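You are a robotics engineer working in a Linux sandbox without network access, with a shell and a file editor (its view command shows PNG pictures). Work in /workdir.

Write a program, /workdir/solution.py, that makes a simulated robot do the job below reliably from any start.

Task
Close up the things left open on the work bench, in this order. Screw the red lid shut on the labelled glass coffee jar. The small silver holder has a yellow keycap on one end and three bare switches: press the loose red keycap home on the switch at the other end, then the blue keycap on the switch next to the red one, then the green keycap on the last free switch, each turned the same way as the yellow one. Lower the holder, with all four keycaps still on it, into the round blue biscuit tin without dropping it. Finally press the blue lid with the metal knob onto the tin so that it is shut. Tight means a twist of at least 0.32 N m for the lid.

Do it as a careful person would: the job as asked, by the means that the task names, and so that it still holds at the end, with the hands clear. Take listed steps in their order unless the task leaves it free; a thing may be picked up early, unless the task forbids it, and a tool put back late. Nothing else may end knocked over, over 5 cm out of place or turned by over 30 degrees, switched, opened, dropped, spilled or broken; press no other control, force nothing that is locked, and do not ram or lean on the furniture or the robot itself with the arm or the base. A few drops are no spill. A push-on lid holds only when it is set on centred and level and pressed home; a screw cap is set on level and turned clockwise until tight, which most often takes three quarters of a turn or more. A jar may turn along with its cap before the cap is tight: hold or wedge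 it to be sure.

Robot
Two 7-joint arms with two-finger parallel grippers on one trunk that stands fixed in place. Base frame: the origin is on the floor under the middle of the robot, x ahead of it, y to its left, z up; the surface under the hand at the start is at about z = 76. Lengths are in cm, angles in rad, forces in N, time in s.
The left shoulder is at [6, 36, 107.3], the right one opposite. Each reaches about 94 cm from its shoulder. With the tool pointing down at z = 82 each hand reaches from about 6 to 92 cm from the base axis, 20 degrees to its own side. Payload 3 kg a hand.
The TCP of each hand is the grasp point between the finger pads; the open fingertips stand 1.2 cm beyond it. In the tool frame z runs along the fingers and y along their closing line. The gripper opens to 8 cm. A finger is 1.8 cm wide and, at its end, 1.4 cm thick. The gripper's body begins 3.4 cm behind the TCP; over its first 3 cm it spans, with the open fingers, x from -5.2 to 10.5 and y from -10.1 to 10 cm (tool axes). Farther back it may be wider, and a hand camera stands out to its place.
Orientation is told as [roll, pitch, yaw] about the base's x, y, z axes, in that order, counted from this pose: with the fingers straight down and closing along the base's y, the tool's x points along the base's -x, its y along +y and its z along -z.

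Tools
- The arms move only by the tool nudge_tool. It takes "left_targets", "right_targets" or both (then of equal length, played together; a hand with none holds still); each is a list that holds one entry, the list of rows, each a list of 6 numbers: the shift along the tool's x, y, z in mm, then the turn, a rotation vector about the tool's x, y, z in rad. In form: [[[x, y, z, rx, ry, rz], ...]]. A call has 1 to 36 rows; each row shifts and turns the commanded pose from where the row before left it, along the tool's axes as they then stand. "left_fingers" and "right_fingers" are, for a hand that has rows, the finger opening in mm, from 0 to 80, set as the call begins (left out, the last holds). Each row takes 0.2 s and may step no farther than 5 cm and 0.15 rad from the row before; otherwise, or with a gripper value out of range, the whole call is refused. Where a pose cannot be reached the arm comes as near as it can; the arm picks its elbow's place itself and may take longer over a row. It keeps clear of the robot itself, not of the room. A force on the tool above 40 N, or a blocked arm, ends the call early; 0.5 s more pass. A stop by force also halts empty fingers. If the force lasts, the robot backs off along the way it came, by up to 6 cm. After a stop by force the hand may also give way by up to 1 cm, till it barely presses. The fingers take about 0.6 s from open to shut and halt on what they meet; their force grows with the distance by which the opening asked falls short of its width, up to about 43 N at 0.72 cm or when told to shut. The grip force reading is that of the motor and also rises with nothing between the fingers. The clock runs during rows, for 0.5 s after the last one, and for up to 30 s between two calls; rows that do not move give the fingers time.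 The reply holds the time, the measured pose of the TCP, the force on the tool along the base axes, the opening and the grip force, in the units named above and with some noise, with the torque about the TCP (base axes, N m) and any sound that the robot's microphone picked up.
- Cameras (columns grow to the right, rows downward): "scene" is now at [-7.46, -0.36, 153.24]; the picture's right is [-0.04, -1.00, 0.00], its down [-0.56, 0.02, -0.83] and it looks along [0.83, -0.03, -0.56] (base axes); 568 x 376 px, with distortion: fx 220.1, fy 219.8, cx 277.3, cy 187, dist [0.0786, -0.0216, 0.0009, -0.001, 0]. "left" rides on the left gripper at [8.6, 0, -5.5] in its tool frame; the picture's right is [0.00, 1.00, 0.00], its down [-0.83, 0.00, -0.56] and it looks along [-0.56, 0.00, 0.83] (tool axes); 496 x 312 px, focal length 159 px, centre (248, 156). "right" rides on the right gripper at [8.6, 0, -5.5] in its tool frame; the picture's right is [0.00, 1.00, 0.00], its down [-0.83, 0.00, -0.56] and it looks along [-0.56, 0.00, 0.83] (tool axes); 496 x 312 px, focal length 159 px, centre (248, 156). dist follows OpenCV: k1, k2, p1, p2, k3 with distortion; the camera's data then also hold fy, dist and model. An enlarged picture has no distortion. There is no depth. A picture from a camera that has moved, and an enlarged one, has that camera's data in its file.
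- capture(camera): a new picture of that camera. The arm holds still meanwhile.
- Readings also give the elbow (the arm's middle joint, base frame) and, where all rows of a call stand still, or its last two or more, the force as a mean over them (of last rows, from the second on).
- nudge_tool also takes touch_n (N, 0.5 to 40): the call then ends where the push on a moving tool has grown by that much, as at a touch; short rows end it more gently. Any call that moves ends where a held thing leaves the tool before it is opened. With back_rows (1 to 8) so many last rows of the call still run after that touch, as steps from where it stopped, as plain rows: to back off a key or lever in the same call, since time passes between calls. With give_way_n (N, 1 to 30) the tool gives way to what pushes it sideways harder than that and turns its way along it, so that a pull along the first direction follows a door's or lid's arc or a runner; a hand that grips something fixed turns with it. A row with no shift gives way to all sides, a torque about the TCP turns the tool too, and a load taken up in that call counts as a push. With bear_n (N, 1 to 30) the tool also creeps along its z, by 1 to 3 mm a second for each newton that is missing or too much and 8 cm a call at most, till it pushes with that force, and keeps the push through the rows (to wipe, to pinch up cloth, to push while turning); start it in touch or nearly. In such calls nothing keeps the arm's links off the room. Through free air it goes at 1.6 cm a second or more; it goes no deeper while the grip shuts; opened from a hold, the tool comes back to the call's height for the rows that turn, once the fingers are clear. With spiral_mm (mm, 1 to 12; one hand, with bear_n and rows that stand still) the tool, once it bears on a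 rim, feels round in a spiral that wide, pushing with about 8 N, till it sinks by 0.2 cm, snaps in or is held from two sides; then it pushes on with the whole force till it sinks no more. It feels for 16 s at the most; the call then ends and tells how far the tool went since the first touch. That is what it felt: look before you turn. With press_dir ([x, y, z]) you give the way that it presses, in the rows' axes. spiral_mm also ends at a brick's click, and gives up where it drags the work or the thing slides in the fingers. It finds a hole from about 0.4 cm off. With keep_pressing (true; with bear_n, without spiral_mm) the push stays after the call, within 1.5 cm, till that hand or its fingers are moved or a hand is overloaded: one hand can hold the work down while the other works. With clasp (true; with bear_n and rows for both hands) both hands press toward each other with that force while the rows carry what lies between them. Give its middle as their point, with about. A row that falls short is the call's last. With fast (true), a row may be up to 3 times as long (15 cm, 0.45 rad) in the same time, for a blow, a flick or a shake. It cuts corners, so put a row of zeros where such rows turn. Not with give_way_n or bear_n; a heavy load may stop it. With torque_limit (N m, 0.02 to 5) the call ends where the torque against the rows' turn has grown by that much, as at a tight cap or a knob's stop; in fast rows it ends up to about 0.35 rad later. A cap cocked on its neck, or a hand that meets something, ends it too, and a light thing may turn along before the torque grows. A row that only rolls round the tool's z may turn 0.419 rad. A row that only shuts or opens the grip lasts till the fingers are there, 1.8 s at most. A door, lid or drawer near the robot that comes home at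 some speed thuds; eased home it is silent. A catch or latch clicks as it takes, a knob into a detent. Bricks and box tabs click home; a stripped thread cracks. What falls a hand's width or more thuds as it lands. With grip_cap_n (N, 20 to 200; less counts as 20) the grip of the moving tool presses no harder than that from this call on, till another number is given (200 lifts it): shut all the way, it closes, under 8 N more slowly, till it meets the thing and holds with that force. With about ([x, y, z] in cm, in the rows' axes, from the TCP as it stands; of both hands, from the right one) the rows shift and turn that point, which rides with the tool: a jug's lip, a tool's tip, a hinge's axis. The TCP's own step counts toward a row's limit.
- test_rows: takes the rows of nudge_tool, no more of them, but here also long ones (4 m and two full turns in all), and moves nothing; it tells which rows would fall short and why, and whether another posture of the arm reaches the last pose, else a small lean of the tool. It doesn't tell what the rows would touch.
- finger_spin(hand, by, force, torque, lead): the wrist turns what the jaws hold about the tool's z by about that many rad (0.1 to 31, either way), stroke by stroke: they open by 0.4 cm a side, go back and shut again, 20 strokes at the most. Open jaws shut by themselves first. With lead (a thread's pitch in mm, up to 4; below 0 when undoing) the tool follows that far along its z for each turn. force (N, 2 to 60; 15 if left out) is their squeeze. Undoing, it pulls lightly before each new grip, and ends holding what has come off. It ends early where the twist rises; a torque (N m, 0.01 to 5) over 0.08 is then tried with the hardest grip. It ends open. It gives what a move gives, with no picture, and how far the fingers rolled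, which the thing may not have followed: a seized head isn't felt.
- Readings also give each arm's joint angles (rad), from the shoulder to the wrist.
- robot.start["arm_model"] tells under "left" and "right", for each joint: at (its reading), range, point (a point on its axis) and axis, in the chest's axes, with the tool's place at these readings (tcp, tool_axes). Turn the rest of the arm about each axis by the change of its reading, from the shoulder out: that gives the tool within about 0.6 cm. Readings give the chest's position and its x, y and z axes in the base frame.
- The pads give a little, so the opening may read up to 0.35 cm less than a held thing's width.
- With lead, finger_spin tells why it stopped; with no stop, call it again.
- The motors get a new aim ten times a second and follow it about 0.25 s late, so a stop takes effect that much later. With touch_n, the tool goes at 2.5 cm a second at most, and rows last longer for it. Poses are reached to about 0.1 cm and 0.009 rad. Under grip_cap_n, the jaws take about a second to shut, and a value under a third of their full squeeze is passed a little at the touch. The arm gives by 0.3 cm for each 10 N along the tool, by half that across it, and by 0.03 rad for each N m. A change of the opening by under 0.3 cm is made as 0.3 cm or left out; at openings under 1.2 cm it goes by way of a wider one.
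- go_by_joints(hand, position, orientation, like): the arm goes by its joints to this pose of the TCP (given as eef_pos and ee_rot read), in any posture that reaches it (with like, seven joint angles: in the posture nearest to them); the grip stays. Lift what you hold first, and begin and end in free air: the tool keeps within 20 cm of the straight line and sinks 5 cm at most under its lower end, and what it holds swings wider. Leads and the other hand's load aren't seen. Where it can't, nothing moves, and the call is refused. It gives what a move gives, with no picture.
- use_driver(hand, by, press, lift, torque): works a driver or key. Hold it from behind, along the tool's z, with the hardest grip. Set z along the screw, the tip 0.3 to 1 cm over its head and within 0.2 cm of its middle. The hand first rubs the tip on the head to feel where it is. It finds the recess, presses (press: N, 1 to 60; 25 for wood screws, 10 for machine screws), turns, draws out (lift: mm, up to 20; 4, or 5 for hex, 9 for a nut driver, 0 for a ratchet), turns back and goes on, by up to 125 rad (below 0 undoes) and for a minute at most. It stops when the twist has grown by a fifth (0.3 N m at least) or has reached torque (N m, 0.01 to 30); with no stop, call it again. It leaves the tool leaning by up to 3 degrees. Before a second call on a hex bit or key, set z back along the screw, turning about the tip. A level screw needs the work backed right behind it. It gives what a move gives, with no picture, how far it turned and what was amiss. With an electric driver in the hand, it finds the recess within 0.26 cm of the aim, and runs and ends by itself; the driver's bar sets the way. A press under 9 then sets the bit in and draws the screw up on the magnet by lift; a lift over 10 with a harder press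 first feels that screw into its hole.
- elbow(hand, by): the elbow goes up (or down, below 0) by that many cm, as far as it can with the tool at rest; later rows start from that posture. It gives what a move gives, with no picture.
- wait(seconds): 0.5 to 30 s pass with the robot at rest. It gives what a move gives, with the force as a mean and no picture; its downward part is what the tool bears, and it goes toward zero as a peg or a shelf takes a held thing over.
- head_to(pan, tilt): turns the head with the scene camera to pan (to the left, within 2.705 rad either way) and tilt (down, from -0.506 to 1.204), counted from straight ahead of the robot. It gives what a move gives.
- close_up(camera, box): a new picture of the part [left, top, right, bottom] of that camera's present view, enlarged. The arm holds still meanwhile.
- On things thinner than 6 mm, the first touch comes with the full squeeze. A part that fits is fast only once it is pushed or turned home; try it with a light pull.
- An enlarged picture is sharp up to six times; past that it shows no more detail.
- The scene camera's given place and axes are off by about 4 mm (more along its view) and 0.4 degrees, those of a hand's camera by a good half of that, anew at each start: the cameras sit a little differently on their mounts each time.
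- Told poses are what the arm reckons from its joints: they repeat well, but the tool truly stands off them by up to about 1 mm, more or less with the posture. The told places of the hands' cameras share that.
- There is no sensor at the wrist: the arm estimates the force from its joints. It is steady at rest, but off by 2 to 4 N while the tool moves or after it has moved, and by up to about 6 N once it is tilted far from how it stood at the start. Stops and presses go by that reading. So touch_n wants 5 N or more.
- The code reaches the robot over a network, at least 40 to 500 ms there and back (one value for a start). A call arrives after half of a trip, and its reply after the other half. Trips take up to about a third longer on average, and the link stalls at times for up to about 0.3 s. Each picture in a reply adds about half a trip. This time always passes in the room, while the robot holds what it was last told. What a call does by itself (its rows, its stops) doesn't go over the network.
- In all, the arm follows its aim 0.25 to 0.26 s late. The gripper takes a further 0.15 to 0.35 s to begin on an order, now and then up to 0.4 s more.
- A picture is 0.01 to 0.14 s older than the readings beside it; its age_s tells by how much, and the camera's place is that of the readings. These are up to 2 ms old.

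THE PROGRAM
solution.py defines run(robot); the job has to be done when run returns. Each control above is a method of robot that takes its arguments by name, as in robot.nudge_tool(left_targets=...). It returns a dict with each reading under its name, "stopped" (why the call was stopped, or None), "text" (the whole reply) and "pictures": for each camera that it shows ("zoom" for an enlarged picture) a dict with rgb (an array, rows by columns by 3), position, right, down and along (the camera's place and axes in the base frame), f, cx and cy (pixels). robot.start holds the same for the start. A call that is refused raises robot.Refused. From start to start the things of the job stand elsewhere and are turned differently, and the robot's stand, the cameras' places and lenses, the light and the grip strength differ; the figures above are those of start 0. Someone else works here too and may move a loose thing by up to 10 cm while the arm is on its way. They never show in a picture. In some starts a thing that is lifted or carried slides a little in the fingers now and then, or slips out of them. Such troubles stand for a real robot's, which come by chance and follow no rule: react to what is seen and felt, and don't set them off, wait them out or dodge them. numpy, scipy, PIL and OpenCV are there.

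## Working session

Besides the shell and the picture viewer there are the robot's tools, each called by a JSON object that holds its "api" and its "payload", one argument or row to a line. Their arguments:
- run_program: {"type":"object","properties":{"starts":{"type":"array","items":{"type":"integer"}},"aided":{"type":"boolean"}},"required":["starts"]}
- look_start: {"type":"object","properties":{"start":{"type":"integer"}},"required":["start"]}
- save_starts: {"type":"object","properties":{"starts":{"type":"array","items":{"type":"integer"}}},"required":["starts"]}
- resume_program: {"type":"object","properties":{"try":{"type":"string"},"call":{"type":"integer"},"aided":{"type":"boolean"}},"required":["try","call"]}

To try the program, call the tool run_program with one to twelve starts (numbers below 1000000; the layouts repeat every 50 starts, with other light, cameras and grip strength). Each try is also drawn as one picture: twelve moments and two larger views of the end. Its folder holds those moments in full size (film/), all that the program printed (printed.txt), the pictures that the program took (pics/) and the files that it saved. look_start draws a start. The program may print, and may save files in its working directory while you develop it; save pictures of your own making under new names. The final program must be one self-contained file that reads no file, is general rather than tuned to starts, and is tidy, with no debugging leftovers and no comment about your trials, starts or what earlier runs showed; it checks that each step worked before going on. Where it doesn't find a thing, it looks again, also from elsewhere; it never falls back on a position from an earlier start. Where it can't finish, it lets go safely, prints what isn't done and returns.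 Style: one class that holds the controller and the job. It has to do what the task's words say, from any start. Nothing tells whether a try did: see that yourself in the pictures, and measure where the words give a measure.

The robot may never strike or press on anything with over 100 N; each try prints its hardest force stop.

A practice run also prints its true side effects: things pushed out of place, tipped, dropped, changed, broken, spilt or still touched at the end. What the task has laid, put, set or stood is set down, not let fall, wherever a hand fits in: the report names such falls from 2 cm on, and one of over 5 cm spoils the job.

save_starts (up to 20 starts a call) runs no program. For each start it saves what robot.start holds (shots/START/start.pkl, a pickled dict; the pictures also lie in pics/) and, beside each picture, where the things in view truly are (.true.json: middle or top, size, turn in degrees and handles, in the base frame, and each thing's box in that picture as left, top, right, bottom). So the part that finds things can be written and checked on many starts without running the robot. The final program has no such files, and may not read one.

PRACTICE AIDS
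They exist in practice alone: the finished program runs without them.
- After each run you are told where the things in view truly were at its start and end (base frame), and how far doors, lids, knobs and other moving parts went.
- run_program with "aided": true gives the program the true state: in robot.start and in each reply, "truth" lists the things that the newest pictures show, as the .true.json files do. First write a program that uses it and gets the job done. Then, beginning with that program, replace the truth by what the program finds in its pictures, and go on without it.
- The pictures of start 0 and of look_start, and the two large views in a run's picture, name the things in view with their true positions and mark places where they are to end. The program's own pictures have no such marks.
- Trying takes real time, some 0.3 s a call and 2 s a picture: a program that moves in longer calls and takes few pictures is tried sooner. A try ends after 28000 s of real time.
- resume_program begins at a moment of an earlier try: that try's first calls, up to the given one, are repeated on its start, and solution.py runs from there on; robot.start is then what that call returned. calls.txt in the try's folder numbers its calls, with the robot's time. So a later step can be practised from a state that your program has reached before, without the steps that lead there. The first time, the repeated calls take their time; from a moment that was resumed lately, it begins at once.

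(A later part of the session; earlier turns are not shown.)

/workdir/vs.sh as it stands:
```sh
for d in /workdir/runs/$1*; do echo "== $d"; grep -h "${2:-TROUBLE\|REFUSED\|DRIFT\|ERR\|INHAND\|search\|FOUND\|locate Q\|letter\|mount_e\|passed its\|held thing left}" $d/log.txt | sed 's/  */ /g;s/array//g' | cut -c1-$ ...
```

```bash
cd /workdir && cat parts/30_jar.py parts/40_caps.py parts/50_tin.py
```

```text
    # ------------------------------------------------------------- the jar

    def close_jar(self):
        if not self.lid_on:
            hand = self.put_lid_on()
            self.run_lid_down(hand)
        self.tighten_lid()

    def put_lid_on(self):
        """Take the red lid and slip it over the jar's neck."""
        def choose():
            over_jar = np.r_[self.places['jar'][:2], TABLE + 20]
            for _, hand, grip in self.grips('red lid'):
                if self.slack(hand, np.r_[over_jar, self.azimuth(hand, over_jar), 0, 0]) > 0:
                    return hand, grip
            raise Trouble('no hand reaches both the red lid and the jar')

        hand, grip = self.fetch('red lid', choose)
        for attempt in range(8):
            if attempt % 2 == 0:
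                self.look_into_jar(hand)
                offset = self.lid_offset(hand)
            jar = self.places['jar']
            yaw = self.azimuth(hand, jar) + max(SIDE[hand] * np.array(TWIST)) - 0.3
            nudge = 0.14 * heading(attempt * PI / 4 + yaw) * (attempt % 2)
            rim = np.r_[jar[:3] + nudge + [0, 0, JAR_RIM + grip[1]], yaw, 0, 0]
            rim[:3] -= tool_axes(rim) @ offset
            self.travel(hand, rim + 0.9 * UP, step=2.5)
            self.settle(hand)
            seat = rim[2] - JAR_RIM + LID_SEAT
            reached = self.lower(hand, seat - 0.3, touch=5)
            if reached > seat + 0.6:
                reached = self.coax_lid(hand, seat)
            self.check_hold(hand)
            if reached < seat + 0.6:
                return hand
            self.move(hand, self.aim[hand] + 1.0 * UP, step=0.5)
        raise Trouble('the red lid does not go over the neck')

    def look_into_jar(self, hand):
        """Find the jar's mouth with the hand's camera straight over it."""
        for _ in range(4):
            jar = self.places['jar'].copy()
            views = [np.r_[jar[:3] + 7 * heading(yaw) + [0, 0, JAR_RIM + 5.5], yaw, 0, 0]
                     for yaw in self.aim[hand][3] + np.arange(-12, 12) * PI / 12]
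            views = [self.unwound(hand, view) for view in views if self.slack(hand, view) > 0]
            if not views:
                raise Trouble('the jar is out of reach')
            self.travel(hand, max(views, key=lambda view: view[3]), step=3, rest=2)
            self.look(hand, 'jar')
            if np.linalg.norm(self.places['jar'][:2] - jar[:2]) < 1.5:
                return
        raise Trouble('the jar is not where it was seen')

    def coax_lid(self, hand, seat):
        """Turn the lid to and fro under a light push, so that it drops off the rim."""
        pose = self.aim[hand] - 0.15 * UP
        self.follow(hand, [pose, pose - 0.6 * TURN, pose - 0.05 * TURN], turn=0.08)
        if self.error(hand)[2] < -0.09:
            return self.measured(hand)[2]
        return self.lower(hand, seat - 0.3, touch=5)

    def run_lid_down(self, hand):
        """Turn the lid clockwise through the wrist's range, pushing so that the jar stays."""
        pose = self.aim[hand].copy()
        pose[2] = self.measured(hand)[2] - 0.45
        end = pose - 0.3 * UP
        end[3] = self.azimuth(hand, pose) + min(SIDE[hand] * np.array(TWIST)) + 0.2
        self.follow(hand, [pose], step=0.15)
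        self.follow(hand, [end], turn=0.14)
        pose = self.aim[hand].copy()
        pose[2] = self.measured(hand)[2]
        self.follow(hand, [pose], step=0.2)
        self.lid_on = True
        self.places['jar'] = np.r_[pose[:2], TABLE, 0]
        self.let_go(hand)

    def side_pose(self, place, approach):
        """The pose of a hand that holds the jar's waist, coming level along approach."""
        return np.r_[place[:3] - heading(approach) + [0, 0, JAR_WAIST], approach + PI, 1.5, 0]

    def plan_brace(self, hand):
        """The nearest place where the other hand can hold the jar while this one turns the lid."""
        helper, jar = OTHER[hand], self.places['jar']
        for place in [jar, *self.free_places('jar', jar)]:
            if not 62 < np.linalg.norm((place[:3] - self.shoulder[helper])[:2]) < 86:
                continue
            for swing in (0.35, 0.55, 0.15):
                approach = self.azimuth(helper, place) + SIDE[helper] * swing
                pose = self.side_pose(place, approach)
                body = np.vstack([hand_points(80), ring(5.3, -20), ring(5.3, -26)])
                body = pose[:3] + body @ tool_axes(pose).T
                lane = np.vstack([body - back * heading(approach) for back in (0, 2.5, 5, 7.5)])
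                if self.clearance(lane, ['jar']) < 0.5:
                    continue
                for yaw in (approach, approach + PI):
                    ends = [np.r_[place[:3] + [0, 0, JAR_RIM], yaw + end, 0, 0] for end in (-0.5, 0.5)]
                    if all(self.slack(hand, end) > 0 for end in ends):
                        return place, approach, yaw
        return None

    def tighten_lid(self):
        """Hold the jar with one hand and turn the lid with the other until it is tight."""
        plan = {}

        def choose():
            jar = self.places['jar']
            for hand in sorted(HANDS, key=lambda h: np.linalg.norm(jar[:3] - self.shoulder[h])):
                options = [grip for _, h, grip in self.grips('jar') if h == hand]
                plan['brace'] = options and self.plan_brace(hand)
                if plan['brace']:
                    stays = plan['brace'][0] is jar
                    plan['stays'] = stays
                    yaw = plan['brace'][2] + 0.5 - jar[3]
                    return hand, min(options, key=lambda grip: abs(wrap(grip[2] - yaw)))
            raise Trouble('no room to hold the jar')

        hand, grip = self.fetch('jar', choose)
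        place, approach, yaw = plan['brace']
        if plan['stays']:
            place = self.held[hand][2]
        else:
            pose = pose_on(place, grip)
            self.travel(hand, pose + 0.7 * UP, step=1.5)
            self.lower(hand, pose[2] - 0.4, step=0.15)
            self.check_hold(hand)
        self.held[hand], self.places['jar'] = None, place
        self.set_fingers(hand, 80, rest=3)
        first = np.r_[self.aim[hand][:3], yaw + 0.5, 0, 0]
        self.move(hand, first)
        self.brace_jar(OTHER[hand], place, approach)
        self.twist_tight(hand, self.aim[hand].copy())
        self.release_jar()
        self.move(hand, self.aim[hand] + 4 * UP)
        self.return_jar()

    def brace_jar(self, hand, place, approach):
        pose = self.side_pose(place, approach)
        back = pose - np.r_[7.5 * heading(approach), 0, 0, 0]
        posture = SIDE_POSTURE.copy()
        posture[0] -= SIDE[hand] * self.azimuth(hand, place)
        highs = [back - np.r_[away * heading(approach), 0, 0, 0] + up * UP
                 for away, up in ((10, 17), (6, 15), (16, 17), (10, 22), (20, 22))]
        parking = self.aim[hand].copy(), self.state[hand + '_joint angles']
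        self.swing_to(hand, highs, posture)
        self.bracing = (hand, back, self.aim[hand].copy(), *parking)
        self.move(hand, back + 7 * UP, fingers=80)
        if not self.follow(hand, [back, pose], step=0.5, touch_n=12):
            raise Trouble('the hand met something on its way to the jar')
        self.set_fingers(hand, 0, rest=5)
        if not 6.9 < self.gap(hand) < 7.8:
            raise Trouble('the jar is not held at its waist')

    def swing_to(self, hand, poses, posture):
        """Change the arm's posture in free air, going to the first pose that it can."""
        for pose in poses:
            angles = Rotation.from_matrix(tool_axes(pose) @ DOWN).as_euler('xyz')
            with suppress(self.robot.Refused):
                self.call('go_by_joints', hand=hand, position=pose[:3].tolist(),
                          orientation=angles.tolist(), like=[float(q) for q in posture])
                self.aim[hand] = self.measured(hand)
                return
        raise Trouble(f'the {hand} arm cannot change its posture')

    def twist_tight(self, hand, first):
        """Turn stroke by stroke until the twist stops the hand twice running."""
        for _ in range(10):
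            self.set_fingers(hand, 0, rest=4)
            if not 6.0 < self.gap(hand) < 6.9:
                raise Trouble('the red lid is not between the fingers')
            end, stops = first - TURN, []
            while len(stops) < 4 and not self.follow(hand, [end], turn=0.04, torque_limit=0.7):
                stops.append(self.aim[hand][3])
                if len(stops) > 1 and stops[-2] - stops[-1] < 0.15:
                    self.set_fingers(hand, 80, rest=3)
                    return
            self.set_fingers(hand, 80, rest=3)
            self.move(hand, first)
        raise Trouble('the red lid does not come tight')

    def release_jar(self):
        hand, back, high, parking, posture = self.bracing
        self.set_fingers(hand, 80, rest=4)
        if self.aim[hand][2] < back[2] + 6:
            self.follow(hand, [back, back + 7 * UP], step=1.5)
        self.follow(hand, [high])
        self.swing_to(hand, [parking + up * UP for up in (0, 3, -3, 6)], posture)
        self.bracing, self.parked[hand] = None, True

    def return_jar(self):
        """Stand the jar back where it was found, if it has been moved from there."""
        if np.linalg.norm(self.places['jar'][:2] - self.jar_home[:2]) > 2.0:
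            self.relocate('jar', lambda: True, start=self.jar_home)

    # --------------------------------------------------------- the keycaps

    def seat(self, cap):
        """The place of a keycap once it is home on its switch."""
        holder = self.places['holder']
        return np.r_[holder[:3] + SWITCH[cap] * heading(holder[3]) + [0, 0, CAP_SEAT],
                     holder[3] + self.legend_turn]

    def fitting_grips(self, cap):
        """The (merit, hand, grip) that can set a keycap on its switch, fingers across the row."""
        grips = [(0, TIP, yaw - self.legend_turn, 0) for yaw in (0, PI)]
        options = [(self.merit(hand, pose_on(self.seat(cap), grip), cap), hand, grip)
                   for hand in HANDS for grip in grips]
        return [option for option in options if option[0] >= 0]

    def useful_grips(self, cap, least=0.0):
        """The grips that take a keycap where it lies and can then fit it or tip it up, best first."""
        place, options = self.places[cap], []
        if self.tilt[cap] == 0:
            for (merit, hand, grip), (more, other, fitting) in product(self.grips(cap), self.fitting_grips(cap)):
                if hand == other and abs(wrap(grip[2] - fitting[2])) < PI / 4:
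                    options.append((min(merit, more), hand, grip))
        elif self.tilt[cap]:
            for hand, turn in product(HANDS, (0, 2) if self.tilt[cap] == ON_SIDE else range(4)):
                grips = [low_grip(0, 0, turn * PI / 2, pitch) for pitch in TIPPING[::1 if turn else -1]]
                if np.cos(place[3] + turn * PI / 2 - self.azimuth(hand, place)) < 0.4:
                    merit = min(self.merit(hand, pose_on(place, grip), cap) for grip in grips)
                    options.append((merit, hand, grips[0]))
        return self.ranked(cap, options, least)

    def holder_is_handy(self, least=0.0):
        loose = [cap for cap in CAPS if cap not in self.fitted]
        return (all(any(option[0] >= least for option in self.fitting_grips(cap)) for cap in loose)
                and any(option[0] >= least for option in self.packing_grips()))

    def arrange_holder(self):
        """Bring the holder to where all that is left to do on it can be done."""
        if not self.holder_is_handy():
            self.make_room(lambda: bool(self.grips('holder')))
            self.relocate('holder', lambda: self.holder_is_handy(1.3), turns=np.arange(-3, 4) * PI / 6)

    def fit_keycap(self, cap):
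        def choose():
            options = self.useful_grips(cap)
            if not options:
                raise Trouble(f'the {cap} lies awkwardly')
            return options[0][1:]

        for _ in range(12):
            self.inspect(cap)
            if self.places[cap][2] < TABLE + 1:
                self.arrange_holder()
            self.make_room(lambda: bool(self.useful_grips(cap)))
            if not self.useful_grips(cap):
                self.make_room(lambda: bool(self.grips(cap)), ('jar', 'holder', *(set(CAPS) - {cap})))
                self.relocate(cap, lambda: self.tilt[cap] is None or bool(self.useful_grips(cap, 1.0)),
                              turns=np.arange(-4, 4) * PI / 4)
                continue
            hand, grip = self.fetch(cap, choose)
            if self.tilt[cap]:
                self.tip_keycap(hand, grip)
            elif self.put_on_switch(hand, cap, grip):
                self.fitted.append(cap)
                del self.places[cap]
                return
        raise Trouble(f'the {cap} does not snap on')

    def tip_keycap(self, hand, grip):
        """Roll a toppled keycap over by a quarter turn: from its top to its side, from there upright."""
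        place = self.held[hand][2]
        pose = pose_on(place, low_grip(0, 0, grip[2], sum(TIPPING) - grip[3]))
        self.move(hand, self.aim[hand] + 0.7 * UP, pose + 1.2 * UP, step=0.5, turn=0.08)
        self.lower(hand, pose[2] + 0.1, step=0.15)
        self.let_go(hand, place)

    def put_on_switch(self, hand, cap, grip):
        """Lay the held keycap on its switch and press it home with the shut fingers."""
        self.hover_over_switch(hand, cap, grip)
        quality, slide, _ = self.keycap_in_hand(hand)
        pose, snaps = pose_on(self.seat(cap), grip), self.snaps
        pose[:3] += heading(pose[3]) * (slide if quality > 0.55 and abs(slide) > 0.2 else self.pinched_at)
        self.move(hand, pose + 0.6 * UP, step=1.0, rest=1)
        self.settle(hand, limit=0.04, tries=6)
        self.follow(hand, [pose - 0.25 * UP], step=0.15, rest=1)
        self.held[hand], self.places[cap] = None, self.seat(cap) - [0, 0, CAP_SEAT - SWITCH_TOP, 0]
        self.set_fingers(hand, 26, rest=3)
        top = pose_on(self.seat(cap), (0, CAP_HEIGHT + TIP, *grip[2:]))
        self.move(hand, np.r_[self.aim[hand][:2], top[2] + 0.8, self.aim[hand][3:]], step=1.0)
        self.move(hand, top + 0.8 * UP, fingers=0, rest=4)
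        self.follow(hand, [top - 0.1 * UP], step=0.15, rest=1)
        home = self.press(hand, (0.5, 0.8, 1.1), snaps)
        self.move(hand, top + 2.5 * UP, step=1.0)
        return home

    def hover_over_switch(self, hand, cap, grip):
        for _ in range(4):
            expected = self.seat(cap)
            pose = pose_on(expected, grip)
            if self.merit(hand, pose, cap) < -0.25:
                raise Trouble('the holder stands awkwardly')
            self.travel(hand, pose + 1.6 * UP, step=1.5, turn=0.1, rest=2)
            self.look(hand, 'holder')
            change = self.seat(cap) - expected
            if np.linalg.norm(change[:2]) < 1.0 and abs(wrap(change[3])) < 0.2:
                return
        raise Trouble('the holder is not where it was seen')

    # ------------------------------------------------------------- the tin

    def packing_pose(self, yaw):
        """The hand's pose with the holder's edge on the tin's floor.

        The palm is wider than the tin, so the hand rolls until one end of it dips inside,
        and it pitches so that the camera clears the rim.
        """
        tin = self.places['tin']
        centre = tin[:3] - 1.8 * heading(yaw) + 3.6 * heading(yaw + PI / 2)
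        return np.r_[centre + [0, 0, TIN_FLOOR + 2.6], yaw, 0.26, 0.385]

    def best_packing(self, hand):
        """The (merit, pose) of the best way for a hand into the tin."""
        options = []
        for yaw in np.arange(24) * PI / 12:
            pose = self.packing_pose(yaw)
            level = pose * [1, 1, 1, 1, 1, 0] + 10 * UP
            room = min(self.clearance(self.wrist_points(hand, pose)),
                       self.clearance(self.arm_points(hand, pose, 58), ['tin', 'holder']))
            slack = min(self.slack(hand, pose), self.slack(hand, level))
            options.append((min(room - 1.5, 0.5 * slack), pose))
        return max(options, key=lambda option: option[0])

    def packing_grips(self):
        """The (merit, hand, grip) by which the holder can be taken and lowered into the tin."""
        options = []
        for hand, yaw in product(HANDS, (0, PI)):
            grip = (-1.2 * np.cos(yaw), 2.0, yaw, 0.26)
            tin = self.places['tin']
            if np.linalg.norm((tin[:3] - self.shoulder[hand])[:2]) < 78:
                options.append((self.merit(hand, pose_on(self.places['holder'], grip), 'holder'),
                                hand, grip))
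        return self.ranked('holder', options)

    def look_into_tin(self, hand):
        for _ in range(3):
            tin = self.places['tin'].copy()
            views = [np.r_[tin[:3] + 4 * heading(yaw) + [0, 0, TIN_RIM + 13], yaw, 0, 0]
                     for yaw in np.arange(12) * PI / 6]
            views = [self.unwound(hand, view) for view in views]
            view = max(views, key=lambda view: min(self.slack(hand, view), 3)
                       - abs(view[3] - self.aim[hand][3]))
            self.travel(hand, view, rest=2)
            seen = self.look(hand, 'tin')
            if np.linalg.norm(self.places['tin'][:2] - tin[:2]) < 1.5:
                return seen
        raise Trouble('the tin is not where it was seen')

    def holder_is_in_tin(self):
        """Whether all four keycaps are to be seen inside the tin."""
        view = self.look_into_tin(self.nearer_hand(self.places['tin']))
        inside = self.places['tin'][:3] + [0, 0, TIN_FLOOR + CAP_SEAT + CAP_HEIGHT]
        return all(0.6 < blob(view, hue(cap), inside, 9.3)[0] < 8 for cap in SWITCH)

    def pack_holder(self):
        if self.holder_is_in_tin():
            self.packed = True
            self.places.pop('holder', None)
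            return
        if self.packed:
            raise Trouble('the holder does not show its four keycaps in the tin')
        self.arrange_holder()

        def choose():
            options = self.packing_grips()
            if not options:
                raise Trouble('the holder stands awkwardly')
            return options[0][1:]

        hand, grip = self.fetch('holder', choose)
        for _ in range(3):
            tin = self.places['tin'].copy()
            merit, pose = self.best_packing(hand)
            if merit < -0.7:
                raise Trouble('the tin is out of reach')
            outward = np.r_[heading(pose[3] + PI / 2), 0, 0, 0]
            entry = pose - 0.9 * outward + 5.0 * UP
            over = entry - 1.0 * outward + 4.6 * UP
            self.travel(hand, over * [1, 1, 1, 1, 1, 0], step=2, turn=0.1, rest=2)
            self.look(hand, 'tin')
            if np.linalg.norm(self.places['tin'][:2] - tin[:2]) < 0.25:
                break
        self.move(hand, over, turn=0.08)
        self.settle(hand)
        self.follow(hand, [entry, pose - 0.6 * UP], step=0.3, touch_n=6)
        self.check_hold(hand)
        if self.measured(hand)[2] > pose[2] + 0.8:
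            self.follow(hand, [entry, over], step=1.0)
            self.move(hand, over * [1, 1, 1, 1, 1, 0])
            raise Trouble('the holder did not get down to the floor of the tin')
        self.held[hand] = None
        self.packed = True
        for opening in (44, 50):
            self.set_fingers(hand, opening, rest=3)
        self.move(hand, entry, over, step=1.0)
        self.move(hand, over * [1, 1, 1, 1, 0, 0] + 2 * UP)
        self.pack_holder()

    def shut_tin(self):
        def choose():
            tin = self.places['tin']
            for _, hand, grip in self.grips('blue lid'):
                if self.merit(hand, pose_on(np.r_[tin[:2], TABLE + TIN_SEAT, 0], grip), 'blue lid') > 0.5:
                    return hand, grip
            raise Trouble('no hand reaches both the blue lid and the tin')

        self.look_into_tin(choose()[0])
        hand, grip = self.fetch('blue lid', choose)
        search = [np.zeros(3)] + [radius * heading(angle * 2 * PI / count)
                                  for radius, count in ((0.2, 6), (0.4, 10)) for angle in range(count)]
        for nudge in search:
            seat = pose_on(np.r_[self.places['tin'][:3] + nudge + [0, 0, TIN_SEAT], 0], grip)
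            self.travel(hand, seat + 2.4 * UP, step=2)
            self.settle(hand)
            snaps = self.snaps
            if self.lower(hand, seat[2] - 0.2, step=0.2) < seat[2] + 0.45 and self.press(hand, (0.4, 0.8), snaps):
                self.let_go(hand)
                return
            self.move(hand, self.aim[hand] + 2.0 * UP, step=0.7)
        raise Trouble('the blue lid does not go onto the tin')
```

```bash
cd /workdir && cat parts/60_eyes.py parts/90_job.py dev.py sol_dev.py solution.py
```

```text
    # ------------------------------------------------------------- cameras

    def view(self, hand, picture, load=True):
        """The view in a picture just taken by a hand's camera; with load, what it holds is blanked."""
        view = corrected({'eye': np.array(picture['position']), 'axes': camera_axes(picture), 'f': picture['f'],
                          'centre': np.array([picture['cx'], picture['cy']]) - 0.5}, self.mount_error[hand])
        pose, half = self.measured(hand), self.gap(hand) / 2
        covers = [list(product([1.9], (-20, 20), (-3.9, -9)))]
        covers += [[(x, side * (half + out), z) for x in (-1, 1) for out, z in FINGER_PROFILE] for side in (-1, 1)]
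        if load and self.held[hand]:
            name, grip, _ = self.held[hand]
            body = np.vstack([[shift, 0, 0] + ring(radius, z) for shift, radius, height in BULK[name]
                              for z in (-0.1, height + 0.2)])
            on_thing = pose_on(np.zeros(4), grip)
            covers.append((body - on_thing[:3]) @ tool_axes(on_thing))
        view['tone'] = np.log(cv2.GaussianBlur(picture['rgb'].astype(np.float32), (0, 0), 0.6) + 4) - self.cast[hand]
        covered = np.zeros(view['tone'].shape[:2], np.uint8)
        for cover in covers:
            at = np.clip(pixels(view, pose[:3] + cover @ tool_axes(pose).T), -3e4, 3e4)
            cv2.fillConvexPoly(covered, cv2.convexHull(at.astype(np.int32)), 1)
        view['tone'][covered > 0] = np.nan
        return view

    def capture(self, hand):
        return self.view(hand, self.call('capture', camera=hand)['pictures'][hand])

    def zoom(self, hand, centre, radius, load=True):
        """An enlarged view of a ball of this centre and radius."""
        pose, lens = self.measured(hand), self.robot.start['pictures'][hand]
        offset, axes = self.mount[hand]
        x, y, z = axes.T @ (tool_axes(pose).T @ (centre - pose[:3]) - offset)
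        height, width = lens['rgb'].shape[:2]
        half = np.array([width / height, 1]) * np.clip(radius * lens['f'] / max(z, 1), height / 12, height / 2)
        middle = np.array([lens['cx'], lens['cy']]) + lens['f'] * np.array([x, y]) / max(z, 1)
        middle = np.clip(middle, half, [width, height] - half)
        box = [int(round(value)) for value in (*(middle - half), *(middle + half))]
        return self.view(hand, self.call('close_up', camera=hand, box=box)['pictures']['zoom'], load)

    def overview(self, hand):
        """Views of the bench from above, with the hand turned and shifted between them."""
        near, far = ((56, 17), (54, 40)) if hand == 'left' else ((58, -4), (56, -22))
        shift, views = 5 * (self.overviews > 0) * heading(2.4 * self.overviews), []
        for (x, y), height, turn in ((far, 30, 0), (far, 30, 2.7), (near, 24, 2.9),
                                     (near, 24, 1.45), (near, 24, 0), (near, 24, -1.45)):
            self.travel(hand, np.r_[shift + [x, y, TABLE + height], -SIDE[hand] * turn, 0, 0], rest=2)
            views.append(self.capture(hand))
        return views

    def low_views(self, hand):
        """Views from close over a free spot amid the work, the hand turning about its axis."""
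        middle = np.mean([self.places[name][:2] for name in (*CAPS, 'holder', 'red lid')], axis=0)
        spots = sorted(product(range(-16, 17, 2), range(-24, 25, 2), (6, 9, 13, 21)),
                       key=lambda spot: np.hypot(spot[0], spot[1]) + 6 * spot[2])
        for x, y, height in spots:
            spot = np.r_[middle + [x, y], TABLE + height]
            poses = [np.r_[spot, self.azimuth(hand, spot) + SIDE[hand] * twist, 0, 0]
                     for twist in np.linspace(TWIST[1] - 0.3, TWIST[0] + 0.3, 10)]
            if all(self.slack(hand, pose) > 0 and self.is_clear(hand, pose, 80) for pose in poses):
                for pose in poses[::3]:
                    self.travel(hand, pose, rest=3)
                    yield self.capture(hand)
                return

    def calibrate(self, hand, views):
        """Refine how a hand's camera sits and takes colours; gives the views thus corrected."""
        cast = colour_cast(views[:6])
        views = [{**view, 'tone': view['tone'] - cast} for view in views]
        error = mount_error(views)
        self.cast[hand] += cast
        self.mount_error[hand] += error
        return [corrected(view, error) for view in views]

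    def survey(self):
        """Calibrate the hands' cameras and find everything that the job needs."""
        views = {hand: self.calibrate(hand, self.overview(hand)) for hand in HANDS}
        self.find_things([*views['left'], *views['right']])
        for hand in HANDS[::-1]:
            self.calibrate(hand, [*views[hand], *self.low_views(hand)])
        self.jar_home = self.places['jar'].copy()
        self.inspect('holder', self.read_legend)

    def look_around(self):
        self.find_things([view for hand in HANDS for view in self.overview(hand)])

    def find_things(self, views):
        """Take the things' rough places, and the map of what else is on the bench, from views."""
        self.overviews += 1
        self.places, plane = {}, grid(MAP_X, MAP_Y, TABLE, FINE)
        bare = self.map_table(views)
        reach = np.min([np.linalg.norm((plane - self.shoulder[hand])[..., :2], axis=2) for hand in HANDS], axis=0)
        allowed = (self.map_value(self.table_edge, plane) > 0) & (reach < 84)
        found = {name: search(views, LOOKS[name], allowed) for name in ('jar', 'shut jar', 'red lid', 'tin', 'blue lid')}
        self.lid_on = self.lid_on or found['shut jar'][0] > max(found['red lid'][0], 0.45)
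        self.places = {name: place for name, (_, place) in found.items()}
        shut_jar = self.places.pop('shut jar')
        if self.lid_on:
            self.places['jar'] = shut_jar
            del self.places['red lid']
        if not self.packed:
            holder = self.places['holder'] = search(views, LOOKS['holder'], allowed, np.arange(36) * PI / 18)[1]
            along, across = (abs((plane - holder[:3]) @ heading(holder[3] + turn)) for turn in (0, PI / 2))
            for cap in set(CAPS) - set(self.fitted):
                score, self.places[cap] = search(views, LOOKS[cap], allowed)
                raised, place = search(views, LOOKS['raised ' + cap], (along < 6) & (across < 2.2))
                if raised > score:
                    self.places[cap] = place + [0, 0, SWITCH_TOP, 0]
        self.map_clutter(bare)
        self.look_into_jar(self.nearer_hand(self.places['jar']))

    def map_table(self, views):
        """Map how far each point is from the table's edge; gives where its wood lies bare."""
        plane = grid(MAP_X, MAP_Y, TABLE, CELL)
        seen = [blur(colour(sample(view, pixels(view, plane)), 'wood'), 0.8) for view in views]
        bare = np.sort(np.nan_to_num(seen), axis=0)[-2:].mean(axis=0) > 0.7
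        cells = np.argwhere(large_parts(ndimage.binary_opening(bare, np.ones((5, 5))), 400)).astype(np.int32)
        table = cv2.fillConvexPoly(np.zeros(bare.shape, np.uint8), cv2.convexHull(cells[:, ::-1].copy()), 1)
        self.table_edge = CELL * ndimage.distance_transform_edt(table)
        return bare

    def map_clutter(self, bare):
        """Map how far each point is from the things that are not the job's."""
        plane, other = grid(MAP_X, MAP_Y, TABLE, CELL), (self.table_edge > 1.5) & ~bare
        for name, place in self.places.items():
            for shift, radius, _ in BULK[name]:
                other &= np.linalg.norm((plane - place[:3] - shift * heading(place[3]))[..., :2], axis=2) > radius + 1
        other = ndimage.binary_opening(other, np.ones((3, 3)))
        other = ndimage.binary_fill_holes(ndimage.binary_closing(other, np.ones((7, 7))))
        self.clutter = CELL * ndimage.distance_transform_edt(~large_parts(other, 30)) - 0.4

    def outline(self, name):
        if name == 'jar' and self.lid_on:
            return OUTLINES['shut jar']
        if name == 'holder':
            return OUTLINES[name] + [(KEYCAP + [x, 0, CAP_SEAT], hue(cap))
                                     if cap in self.fitted or cap not in CAPS else (SWITCH_BODY + [x, 0, 0], 'dark')
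                                     for cap, x in SWITCH.items()]
        return OUTLINES[name]

    def look(self, hand, name):
        """Measure the place of a thing that is near the hand and about where it is taken to be."""
        height, radius, least = SIGHT[name]
        view = self.zoom(hand, self.places[name][:3] + [0, 0, height], radius)
        if name in CAPS:
            self.make_out_keycap(view, name)
            return view
        quality, pose = locate(view, self.outline(name), self.places[name], (0, 0.1, -0.1) if name == 'holder' else None)
        if name == 'holder':
            yellow = placed(np.array([SWITCH['yellow keycap'], 0, 2.6]), pose)
            quality *= blob(view, 'yellow', yellow, 0.9)[0] > 0.3
        if quality < least:
            raise Trouble(f'the {name} is not where it was')
        self.places[name] = pose[:4]
        return view

    def make_out_keycap(self, view, cap):
        """Find a keycap's place and whether it stands, lies on its side or top, or lies anyhow."""
        place = self.places[cap].copy()
        area, middle = blob(view, hue(cap), place[:3] + [0, 0, 0.55], 3.2)
        if not 1.2 < area < 7:
            raise Trouble(f'the {cap} is not where it was')
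        place[:2], raised = middle[:2], place[2] > TABLE + 1
        quality, pose = locate(view, OUTLINES[cap], place, (0, 0.4, -0.4, 0.8))
        scores = read_letter(view, cap, pose)
        if quality > SIGHT[cap][2] and scores.max() > 0.7:
            tilt, pose[3] = 0.0, wrap(pose[3] + scores.argmax() * PI / 2)
        else:
            (quality, pose), tilt = max(((locate(view, [(toppled_keycap(tilt), hue(cap))], place, turns), tilt)
                                         for tilt, turns in ((PI, (0, 0.4, -0.4, 0.8)),
                                                             (ON_SIDE, tuple(np.arange(12) * PI / 6)))),
                                        key=lambda fit: fit[0][0])
            if quality < 0.68 or raised:
                tilt, pose = None, place
        if raised and (tilt is None or abs(np.sin(2 * (pose[3] - self.places['holder'][3]))) > 0.5):
            tilt, pose[3] = None, self.places['holder'][3]
        self.places[cap], self.tilt[cap] = pose[:4], tilt

    def read_legend(self, hand):
        """See which way the yellow keycap is turned on the holder."""
        holder = self.places['holder']
        pose = np.r_[holder[:3] + SWITCH['yellow keycap'] * heading(holder[3]) + [0, 0, CAP_SEAT], holder[3], 0, 0]
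        scores = read_letter(self.zoom(hand, pose[:3] + [0, 0, 0.5], 2.0), 'yellow keycap', pose, leeway=0.6)
        if scores.max() < 0.6:
            raise Trouble('the yellow keycap cannot be read')
        self.legend_turn = scores.argmax() * PI / 2

    def inspect(self, name, then=lambda hand: None):
        """Go over a thing to measure it, from another side if it cannot be made out."""
        place, (opening, _, _, hover) = self.places[name], HANDLING[name]
        options = []
        for hand, turn, more in product(HANDS, range(8), (0, 3, 7, 13)):
            pose = self.unwound(hand, pose_on(place, (0, SIGHT[name][0] + hover + more, turn * PI / 4, 0)))
            if self.slack(hand, pose) > 0 and self.is_clear(hand, pose, opening):
                eye = pose[:3] + tool_axes(pose) @ self.mount[hand][0]
                hidden = self.clearance(np.linspace(place[:3] + [0, 0, 1], eye, 10), [name]) < 0.5
                cost = more + 20 * hidden + 2 * self.parked[hand] + 0.3 * abs(pose[3] - self.aim[hand][3])
                options.append((cost + 2 * abs(np.sin(turn * PI / 4 + PI / 2)) * (name == 'holder'), hand, pose))
        why = Trouble(f'the {name} is out of reach')
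        for _, hand, pose in sorted(options, key=lambda option: option[0])[:3]:
            self.travel(hand, pose, fingers=opening, rest=2)
            try:
                self.look(hand, name)
                return then(hand)
            except Trouble as trouble:
                why = trouble
        raise why

    def in_hand(self, hand, points, radius, free):
        """Fit the held thing's outline: the quality, its offset in the tool's axes, and its roll."""
        name, grip, _ = self.held[hand]
        pose = self.measured(hand)
        found = meant = np.r_[pose[:3] - [0, 0, grip[1]], pose[3], 0, 0]
        view = self.zoom(hand, meant[:3] + [0, 0, SIGHT[name][0]], radius, load=False)
        for reach in (0.25 * radius, 0.08 * radius):
            quality, found = fit_outline(view, [(points, hue(name))], found, free, reach)
        return quality, tool_axes(pose).T @ (found - meant)[:3], found[5]

    def lid_offset(self, hand):
        quality, offset, _ = self.in_hand(hand, RED_LID, 5.0, (0, 1, 2))
        return offset * [1, 0, 0] if quality > 0.6 else np.zeros(3)

    def keycap_in_hand(self, hand):
        """The fit's quality, how far the keycap has slid along the tool's x, and its roll."""
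        points = KEYCAP + 0.054 * (KEYCAP[:, 2:] > 0.5) * heading(PI / 2 - self.held[hand][1][2])
        quality, offset, roll = self.in_hand(hand, points, 1.8, (0, 1, 2, 5))
        return quality, offset[0] + 0.5 * offset[2], roll     # most of the height seen is error along the sight line

    # ------------------------------------------------------------- the job

    def recover(self):
        """Stand down what is held, let go and rise clear."""
        if self.bracing:
            self.release_jar()
        for hand in HANDS:
            if self.held[hand]:
                name, _, origin = self.held[hand]
                try:
                    self.check_hold(hand)
                    self.set_down(hand, next(self.free_places(name, origin), origin))
                except Trouble:
                    self.held[hand] = None
                    self.places.setdefault(name, origin)
            if not self.parked[hand]:
                self.set_fingers(hand, max(self.opening[hand], min(80, 10 * self.gap(hand) + 12)), rest=3)
                pose = self.aim[hand].copy()
                pose[2] = max(pose[2], TABLE + 22)
                self.follow(hand, [pose, pose * [1, 1, 1, 1, 0, 0]], step=2)

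    def attempt(self, step, tries):
        for count in range(tries):
            try:
                if count:
                    self.recover()
                    self.look_around()
                step()
                return True
            except (Trouble, self.robot.Refused) as why:
                print('trouble:', why)
        return False

    def run(self):
        steps = [('finding the things', self.survey, 2),
                 ('screwing the jar shut', self.close_jar, 6),
                 *[(f'fitting the {cap}', lambda cap=cap: self.fit_keycap(cap), 12) for cap in CAPS],
                 ('lowering the holder into the tin', self.pack_holder, 6),
                 ('shutting the tin', self.shut_tin, 6),
                 ('standing the jar back', self.return_jar, 3)]
        while steps and self.attempt(*steps[0][1:]):
            print('done:', steps.pop(0)[0])
        self.attempt(self.finish, 2)
        for name, _, _ in steps:
            print('not done:', name)

    def finish(self):
        self.recover()
        for hand in HANDS:
            self.park(hand)


def run(robot):
    BenchJob(robot).run()
"""Development wrapper: logging, picture saving and truth (for the log only)."""
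import pickle, builtins, traceback, time, sys
import numpy as np, cv2
import job
from job import *
np.set_printoptions(precision=2,suppress=True,linewidth=220)
def log(*a):
    with open('log.txt','a') as f: f.write(' '.join(str(x) for x in a)+'\n')
NAMES={'coffee jar':'jar','biscuit tin':'tin','keycap holder':'holder'}
def tname(t):
    n=t['name']
    if n=='lid': return 'red lid' if t['size'][0]<12 else 'blue lid'
    return NAMES.get(n,n)
def quiet(*a):
    log('PRINT',*a)
    if a[0]!='done:': builtins.print(*a)
job.print=quiet
def spy(name,fmt):
    f=getattr(job,name)
    def g(*a,**k):
        r=f(*a,**k); log('     ',name,fmt(r,*a)); return r
    setattr(job,name,g)
spy('locate',lambda r,*a:'Q %.2f %s'%r)
spy('read_letter',lambda r,*a:r)
spy('mount_error',lambda r,*a:r)
spy('search',lambda r,v,look,*a:str([k for k in LOOKS if LOOKS[k] is look])+' %.2f %s'%(r[0],r[1][[0,1,3]]))
spy('blob',lambda r,v,n,*a:'%s %.1f'%(n,r[0]))
class Logged(BenchJob):
    def __init__(s,robot):
        s.n=0; s.bias={h:np.zeros(3) for h in HANDS}; s.true={}; s.touched=set()
        super().__init__(robot); s.note(robot.start)
    def note(s,r):
        for h in HANDS:
            if s.held[h]: s.touched.add(s.held[h][0])
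        for t in r.get('truth',[]):
            if 'size' in t:
                n=tname(t); old=s.true.get(n); s.true[n]=t
                if old and (n in BULK or n=='cell tester') and n not in s.touched and not (n=='red lid' and s.lid_on) and n not in s.fitted:
                    if np.linalg.norm(np.subtract(old['centre'],t['centre']))>.8: log('DRIFT',n,old['centre'],old['yaw'],'->',t['centre'],t['yaw'],'tilt',t['tilt'])
                s.touched.discard(n)
    def call(s,name,**kw):
        try: r=super().call(name,**kw)
        except Exception as e: log('REFUSED',name,e); raise
        s.n+=1; s.note(r); st=s.state
        f=sys._getframe(1); chain=[]; tag=''
        while f and len(chain)<3:
            if f.f_code.co_name not in('follow','move','call','<lambda>','wrapped','attempt','run','<module>','capture','zoom','<listcomp>','<dictcomp>') and not f.f_code.co_filename.endswith('dev.py'):
                chain.append(f.f_code.co_name)
                if not tag: tag={'overview':'survey','low_views':'low','look':f.f_locals.get('name'),'in_hand':'held%s'%f.f_locals.get('name')}.get(chain[-1],chain[-1].replace('_',''))
            f=f.f_back
        if name in('capture','close_up'):
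            for k,p in r['pictures'].items():
                p=dict(p); p['camera']=h=kw['camera']; p['tag']=tag; p['truth']={tname(t):t for t in r.get('truth',[]) if 'size' in t}
                p['state']={k:v for k,v in st.items() if k not in('pictures','arm_model','text','truth')}
                p['places']={k:np.array(v) for k,v in s.places.items()}; p['held']=dict(s.held); p['fitted']=list(s.fitted); p['lid_on']=s.lid_on; p['chain']=chain
                p['cal']=(s.cast[h].copy(),s.mount_error[h].copy())
                ok,png=cv2.imencode('.png',p.pop('rgb')[...,::-1]); p['png']=png
                pickle.dump(p,open('p%03d_%s_%s_%s.pkl'%(s.n,kw['camera'],'z' if name=='close_up' else 'w',tag.replace(' ','')),'wb'))
            log('%3d'%s.n,name,kw['camera'],tag); return r
        h=kw.get('hand') or ('left' if 'left_targets' in kw else 'right')
        ex=[l[:110] for l in r['text'].split('\n') if l and not l.startswith(('stops so far','left_','right_','chest','head','clock','left joints','right joints'))]
        held=s.held[h] and s.true.get(s.held[h][0])
        log('%3d %5.1f'%(s.n,st['clock']),h[0],'<'.join(chain),s.measured(h),'F',st[h+'_contact_force'],'Tz',st[h+'_torque'][2],'g',st[h+'_finger_gap'],st[h+'_grasp_force'],
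            (held['centre'],held['tilt']) if held and 'truth' in r else '',ex or '')
        return r
    def attempt(s,step,tries):
        def wrapped():
            try: step()
            except Trouble as e: log('TROUBLE',e); raise
        return super().attempt(wrapped,min(tries,4))
    def err(s,name):
        t=s.true.get(name); p=s.places.get(name)
        if t and p is not None: return '%s %s yaw %.3f tilt %s'%(name,p[:2]-t['centre'][:2],wrap(p[3]-np.radians(t['yaw'])) if name in CAPS+('holder',) else 0,t['tilt'])
    def look(s,hand,name,*a,**k):
        try: return super().look(hand,name,*a,**k)
        finally:
            log('      ERR',hand,s.err(name),'seen',s.tilt[name],s.places[name][2],s.true.get(name,{}).get('foot_top_z'))
            if name in s.true and s.true[name]['tilt']<2:
                e=s.places[name][:2]-s.true[name]['centre'][:2]
                if np.linalg.norm(e)<.3: s.bias[hand]=(s.bias[hand]+np.r_[e,0])/2
    def find_things(s,views):
        try: super().find_things(views)
        finally:
            log('      FOUND',[s.err(n) for n in s.places]); pickle.dump((s.clutter,s.table_edge,s.places),open('map%03d.pkl'%s.n,'wb'))
    def in_hand(s,hand,*a):
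        r=super().in_hand(hand,*a); name,grip,_=s.held[hand]; pose=s.measured(hand); t=s.true.get(name)
        log('      INHAND',name,'q %.2f'%r[0],r[1],'roll %.3f'%r[2],t and ('true',tool_axes(pose).T@(np.array(t['centre'])+s.bias[hand]-pose[:3]),t['tilt']))
        return r
import sys; sys.path.insert(0,'/workdir')
import dev
def run(robot): dev.Logged(robot).run()
import sys; sys.path.insert(0,'/workdir')
import lab3
def run(robot): lab3.Lab(robot).run()
```

```bash
cd /workdir && sh vs.sh 035_start60 'TROUBLE\|REFUSED\|DRIFT\|ERR\|INHAND\|search\|FOUND\|locate Q\|letter\|blob\|SPOILT\|passed its\|held thing left\|force' 220 140; ls runs/035_start60 | head -80
```

```text
== /workdir/runs/035_start60
 search ['jar'] 0.24 [56. 50.5 0. ]
 search ['shut jar'] 0.24 [70.25 58.5 0. ]
 search ['red lid'] 0.80 [54. 24.25 0. ]
 search ['tin'] 0.73 [ 75. -17.5 0. ]
 search ['blue lid'] 0.90 [55.25 -6. 0. ]
 search ['holder'] 0.83 [78. 6.5 6.11]
 search ['red keycap'] 0.96 [73.75 20. 0. ]
 search ['raised red keycap'] 0.02 [74. 7. 0.]
 search ['green keycap'] 0.92 [73.5 0. 0. ]
 search ['raised green keycap'] 0.00 [74.5 6.5 0. ]
 search ['blue keycap'] 0.94 [66. 20. 0.]
 search ['raised blue keycap'] 0.00 [75. 7. 0.]
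 locate Q 0.64 [56.17 50.92 76. 0. 0. 0. ]
 ERR left jar [-0.03 0.12] yaw 0.000 tilt 0 seen 0.0 76.0 [76.0, 92.3]
 FOUND ['jar [-0.03 0.12] yaw 0.000 tilt 0', 'red lid [0. 0.25] yaw 0.000 tilt 0', 'tin [ 0. -0.5] yaw 0.000 tilt 0', 'blue lid [-0.25 0. ] yaw 0.000 tilt 0', 'holder [-0.6 0.1] yaw -0.035 tilt 0', 'red keycap [-0.25 0. 
 locate Q 0.89 [78.59 6.45 76. 6.16 0. 0. ]
 blob yellow 2.0
 ERR left holder [-0.01 0.05] yaw 0.017 tilt 0 seen 0.0 76.0 [76.0, 77.9]
 read_letter [0.94 0.62 0.78 0.61]
 locate Q 0.89 [78.57 6.44 76. 6.15 0. 0. ]
 blob yellow 1.8
 ERR left holder [-0.03 0.04] yaw 0.009 tilt 0 seen 0.0 76.0 [76.0, 77.9]
 62 161.5 l lower<set_down<relocate [74.13 6.44 77.95 0.4 -0.26 0. ] F [0.7, 0.6, -1.2] Tz 0.14 g 4.16 40.8 ([74.1, 6.4, 77.0], 0) ['stopped in row 6 (left hand): the force on the tool changed by as much as was asked; th
 locate Q 0.89 [74.13 6.5 76. 6.68 0. 0. ]
 blob yellow 1.9
 ERR left holder [-0.07 0. ] yaw -0.001 tilt 0 seen 0.0 76.0 [76.0, 77.9]
 blob red 3.8
 locate Q 0.86 [74. 20.05 76. -0.02 0. 0. ]
 read_letter [0.96 0.43 0.36 0.44]
 ERR left red keycap [0. 0.05] yaw -0.016 tilt 0 seen 0.0 76.0 [76.0, 76.9]
 blob red 3.6
 locate Q 0.77 [74.02 20.07 76. -0. 0. 0. ]
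 read_letter [0.94 0.45 0.38 0.44]
 ERR left red keycap [0.02 0.07] yaw -0.004 tilt 0 seen 0.0 76.0 [76.0, 76.9]
 INHAND red keycap q 1.00 [-0.16 0.03 0. ] roll 0.105 ('true', ([-0.08, -0.03, 0.61]), 6)
 81 188.3 l set_fingers<let_go<put_back [74.04 20.07 77.18 0.35 0. 0. ] F [0.6, 0.0, 0.3] Tz -0.08 g 2.83 0.4 ['stopped in row 1 (left hand): the force on the tool passed its limit at 40 N (the readings are from after th
 blob red 3.5
 locate Q 0.94 [74.08 20.12 76. 0.34 0. 0. ]
 read_letter [0.96 0.44 0.36 0.42]
 ERR left red keycap [-0.02 0.02] yaw -0.009 tilt 0 seen 0.0 76.0 [76.0, 76.9]
 blob red 3.4
 locate Q 0.92 [74.08 20.13 76. 0.34 0. 0. ]
 read_letter [0.96 0.44 0.37 0.43]
 ERR left red keycap [-0.02 0.03] yaw -0.005 tilt 0 seen 0.0 76.0 [76.0, 76.9]
 INHAND red keycap q 0.97 [-0.11 0.06 0.04] roll -0.047 ('true', ([-0.01, 0.11, 0.6 ]), 3)
 blob red 3.5
 locate Q 0.98 [74.1 20.18 76. 0.35 0. 0. ]
 read_letter [0.96 0.44 0.36 0.42]
 ERR left red keycap [0. 0.08] yaw -0.001 tilt 0 seen 0.0 76.0 [76.0, 76.9]
 blob red 3.4
 locate Q 0.97 [74.1 20.18 76. 0.35 0. 0. ]
 read_letter [0.96 0.43 0.36 0.42]
 ERR left red keycap [0. 0.08] yaw -0.002 tilt 0 seen 0.0 76.0 [76.0, 76.9]
 INHAND red keycap q 1.00 [-0.09 0.03 0.08] roll 0.010 ('true', ([-0.07, 0.05, 0.72]), 1)
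 blob red 3.6
 locate Q 0.98 [74.09 20.28 76. 0.34 0. 0. ]
 read_letter [0.95 0.44 0.37 0.44]
 ERR left red keycap [-0.01 0.08] yaw -0.005 tilt 0 seen 0.0 76.0 [76.0, 76.9]
 blob red 3.4
 locate Q 0.95 [74.07 20.26 76. 0.35 0. 0. ]
 read_letter [0.96 0.44 0.36 0.43]
 ERR left red keycap [-0.03 0.06] yaw -0.000 tilt 0 seen 0.0 76.0 [76.0, 76.9]
 INHAND red keycap q 0.97 [-0.17 0.08 -0.13] roll 0.187 ('true', ([-0.09, 0.06, 0.51]), 11)
123 246.5 l lower<put_back<fetch [74.06 20.31 77.18 0.34 0. 0. ] F [0.1, 0.7, 1.8] Tz 0.1 g 1.64 12.4 ([74.1, 20.3, 76.7], 11) ['stopped in row 4 (left hand): the force on the tool changed by as much as was asked; the co
 blob red 3.4
 locate Q 0.95 [74.1 20.35 76. 0.35 0. 0. ]
 read_letter [0.96 0.44 0.37 0.43]
 ERR left red keycap [-0. 0.05] yaw 0.002 tilt 0 seen 0.0 76.0 [76.0, 76.9]
 blob red 3.4
 locate Q 0.95 [74.09 20.34 76. 0.35 0. 0. ]
 read_letter [0.96 0.43 0.36 0.42]
 ERR left red keycap [-0.01 0.04] yaw 0.002 tilt 0 seen 0.0 76.0 [76.0, 76.9]
 INHAND red keycap q 0.70 [-0.13 0.22 -0.15] roll -0.174 ('true', ([-0.07, 0.11, 0.51]), 10)
 blob red 3.5
 locate Q 0.97 [74.11 20.46 76. 0.37 0. 0. ]
 read_letter [0.96 0.44 0.37 0.42]
 ERR left red keycap [0.01 0.06] yaw 0.005 tilt 0 seen 0.0 76.0 [76.0, 76.9]
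 blob red 3.3
 locate Q 0.88 [74.1 20.46 76. 0.36 0. 0. ]
 read_letter [0.95 0.43 0.36 0.42]
 ERR left red keycap [-0. 0.06] yaw -0.003 tilt 0 seen 0.0 76.0 [76.0, 76.9]
 INHAND red keycap q 0.72 [-0.18 0.22 -0.12] roll -0.173 ('true', ([-0.15, 0.18, 0.51]), 9)
 blob red 3.6
 locate Q 0.97 [74.18 20.48 76. 0.39 0. 0. ]
 read_letter [0.97 0.44 0.37 0.43]
 ERR left red keycap [-0.02 0.08] yaw 0.004 tilt 0 seen 0.0 76.0 [76.0, 76.9]
 blob red 3.4
 locate Q 0.92 [74.2 20.49 76. 0.38 0. 0. ]
 read_letter [0.96 0.43 0.35 0.42]
 ERR left red keycap [0. 0.09] yaw -0.002 tilt 0 seen 0.0 76.0 [76.0, 76.9]
 INHAND red keycap q 1.00 [-0.09 0.06 0.04] roll -0.038 ('true', ([-0.03, 0.1 , 0.66]), 2)
 blob red 3.4
 locate Q 0.91 [74.15 20.59 76. 0.39 0. 0. ]
 read_letter [0.96 0.44 0.36 0.42]
 ERR left red keycap [-0.05 0.09] yaw 0.002 tilt 0 seen 0.0 76.0 [76.0, 76.9]
 blob red 3.4
 locate Q 0.92 [74.13 20.58 76. 0.39 0. 0. ]
 read_letter [0.96 0.43 0.35 0.42]
 ERR left red keycap [-0.07 0.08] yaw 0.004 tilt 0 seen 0.0 76.0 [76.0, 76.9]
 INHAND red keycap q 0.97 [-0.14 0.05 0.05] roll -0.030 ('true', ([-0. , 0.13, 0.66]), 2)
 blob red 3.5
 locate Q 0.91 [74.11 20.7 76. 0.39 0. 0. ]
 read_letter [0.97 0.44 0.36 0.42]
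 ERR left red keycap [0.01 0.1 ] yaw 0.005 tilt 0 seen 0.0 76.0 [76.0, 76.9]
 blob red 3.4
 locate Q 0.94 [74.08 20.69 76. 0.4 0. 0. ]
 read_letter [0.96 0.44 0.36 0.42]
 ERR left red keycap [-0.02 0.09] yaw 0.011 tilt 0 seen 0.0 76.0 [76.0, 76.9]
DRIFT red keycap [74.6, 20.7, 79.8] -168.0 -> [75.9, 22.5, 76.8] -84.0 tilt 101
SPOILT 0
 search ['jar'] 0.27 [56. 50.5 0. ]
 search ['shut jar'] 0.34 [ 75.75 -14.25 0. ]
 search ['red lid'] 0.83 [54. 24.25 0. ]
 search ['tin'] 0.70 [ 74.75 -17.5 0. ]
 search ['blue lid'] 0.93 [55.25 -6. 0. ]
 search ['holder'] 0.84 [73.75 6.5 0.35]
 search ['red keycap'] 0.80 [76.25 22.75 0. ]
 search ['raised red keycap'] 0.02 [72.25 5.75 0. ]
 search ['green keycap'] 0.90 [73.75 0. 0. ]
 search ['raised green keycap'] 0.06 [71.75 3.5 0. ]
 search ['blue keycap'] 0.92 [66. 20. 0.]
 search ['raised blue keycap'] 0.00 [69. 6.25 0. ]
 locate Q 0.80 [56.19 50.92 76. 0. 0. 0. ]
 ERR left jar [-0.01 0.12] yaw 0.000 tilt 0 seen 0.0 76.0 [76.0, 92.3]
 FOUND ['jar [-0.01 0.12] yaw 0.000 tilt 0', 'red lid [0. 0.25] yaw 0.000 tilt 0', 'tin [-0.25 -0.5 ] yaw 0.000 tilt 0', 'blue lid [-0.25 0. ] yaw 0.000 tilt 0', 'holder [-0.45 0. ] yaw -0.052 tilt 0', 'red keycap [0.35 
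 blob red 3.4
 locate Q 0.41 [75.91 23.15 76. 0.19 0. 0. ]
 read_letter [-0.06 0.04 -0.12 -0.3 ]
 locate Q 0.45 [75.79 22.83 76. -0.15 0. 0. ]
 locate Q 1.00 [75.83 23.13 76. 4.79 0. 0. ]
 ERR left red keycap [-0.07 0.63] yaw -0.030 tilt 101 seen 1.81 76.0 [75.8, 77.7]
 blob red 4.2
 locate Q 0.67 [75.99 22.31 76. 4.83 0. 0. ]
 read_letter [-0.09 -0.41 -0.06 0.06]
 locate Q 0.64 [75.9 22.55 76. 4.79 0. 0. ]
 locate Q 0.77 [75.83 22.98 76. 4.81 0. 0. ]
 ERR left red keycap [-0.07 0.48] yaw -0.008 tilt 101 seen 1.81 76.0 [75.8, 77.7]
 blob red 4.4
 locate Q 0.67 [73.11 22.36 76. 4.86 0. 0. ]
 read_letter [-0.07 -0.36 -0.12 0.01]
calls.txt
film
film.png
log.txt
map030.pkl
map230.pkl
map386.pkl
map572.pkl
map628.pkl
map683.pkl
map737.pkl
p003_left_w_survey.pkl
p005_left_w_survey.pkl
p007_left_w_survey.pkl
p009_left_w_survey.pkl
p011_left_w_survey.pkl
p013_left_w_survey.pkl
p016_right_w_survey.pkl
p018_right_w_survey.pkl
p020_right_w_survey.pkl
p022_right_w_survey.pkl
p024_right_w_survey.pkl
p026_right_w_survey.pkl
p030_left_z_jar.pkl
p034_right_w_low.pkl
p036_right_w_low.pkl
p038_right_w_low.pkl
p040_right_w_low.pkl
p043_left_w_low.pkl
p045_left_w_low.pkl
p047_left_w_low.pkl
p050_left_w_low.pkl
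p053_left_z_holder.pkl
p054_left_z_readlegend.pkl
p056_left_z_holder.pkl
p065_left_z_holder.pkl
p068_left_z_redkeycap.pkl
p070_left_z_redkeycap.pkl
p079_left_z_heldredkeycap.pkl
p083_left_z_redkeycap.pkl
p085_left_z_redkeycap.pkl
p093_left_z_heldredkeycap.pkl
p097_left_z_redkeycap.pkl
p099_left_z_redkeycap.pkl
p108_left_z_heldredkeycap.pkl
p112_left_z_redkeycap.pkl
p114_left_z_redkeycap.pkl
p122_left_z_heldredkeycap.pkl
p126_left_z_redkeycap.pkl
p128_left_z_redkeycap.pkl
p136_left_z_heldredkeycap.pkl
p140_left_z_redkeycap.pkl
p142_left_z_redkeycap.pkl
p150_left_z_heldredkeycap.pkl
p154_left_z_redkeycap.pkl
p156_left_z_redkeycap.pkl
p165_left_z_heldredkeycap.pkl
p169_left_z_redkeycap.pkl
p171_left_z_redkeycap.pkl
p179_left_z_heldredkeycap.pkl
p183_left_z_redkeycap.pkl
p185_left_z_redkeycap.pkl
p200_left_w_survey.pkl
p202_left_w_survey.pkl
p204_left_w_survey.pkl
p206_left_w_survey.pkl
p208_left_w_survey.pkl
p210_left_w_survey.pkl
p214_right_w_survey.pkl
p216_right_w_survey.pkl
p219_right_w_survey.pkl
p221_right_w_survey.pkl
p224_right_w_survey.pkl
p226_right_w_survey.pkl
p230_left_z_jar.pkl
p232_left_z_redkeycap.pkl
p234_left_z_redkeycap.pkl
p248_left_z_redkeycap.pkl
p250_left_z_redkeycap.pkl
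p252_left_z_redkeycap.pkl
```

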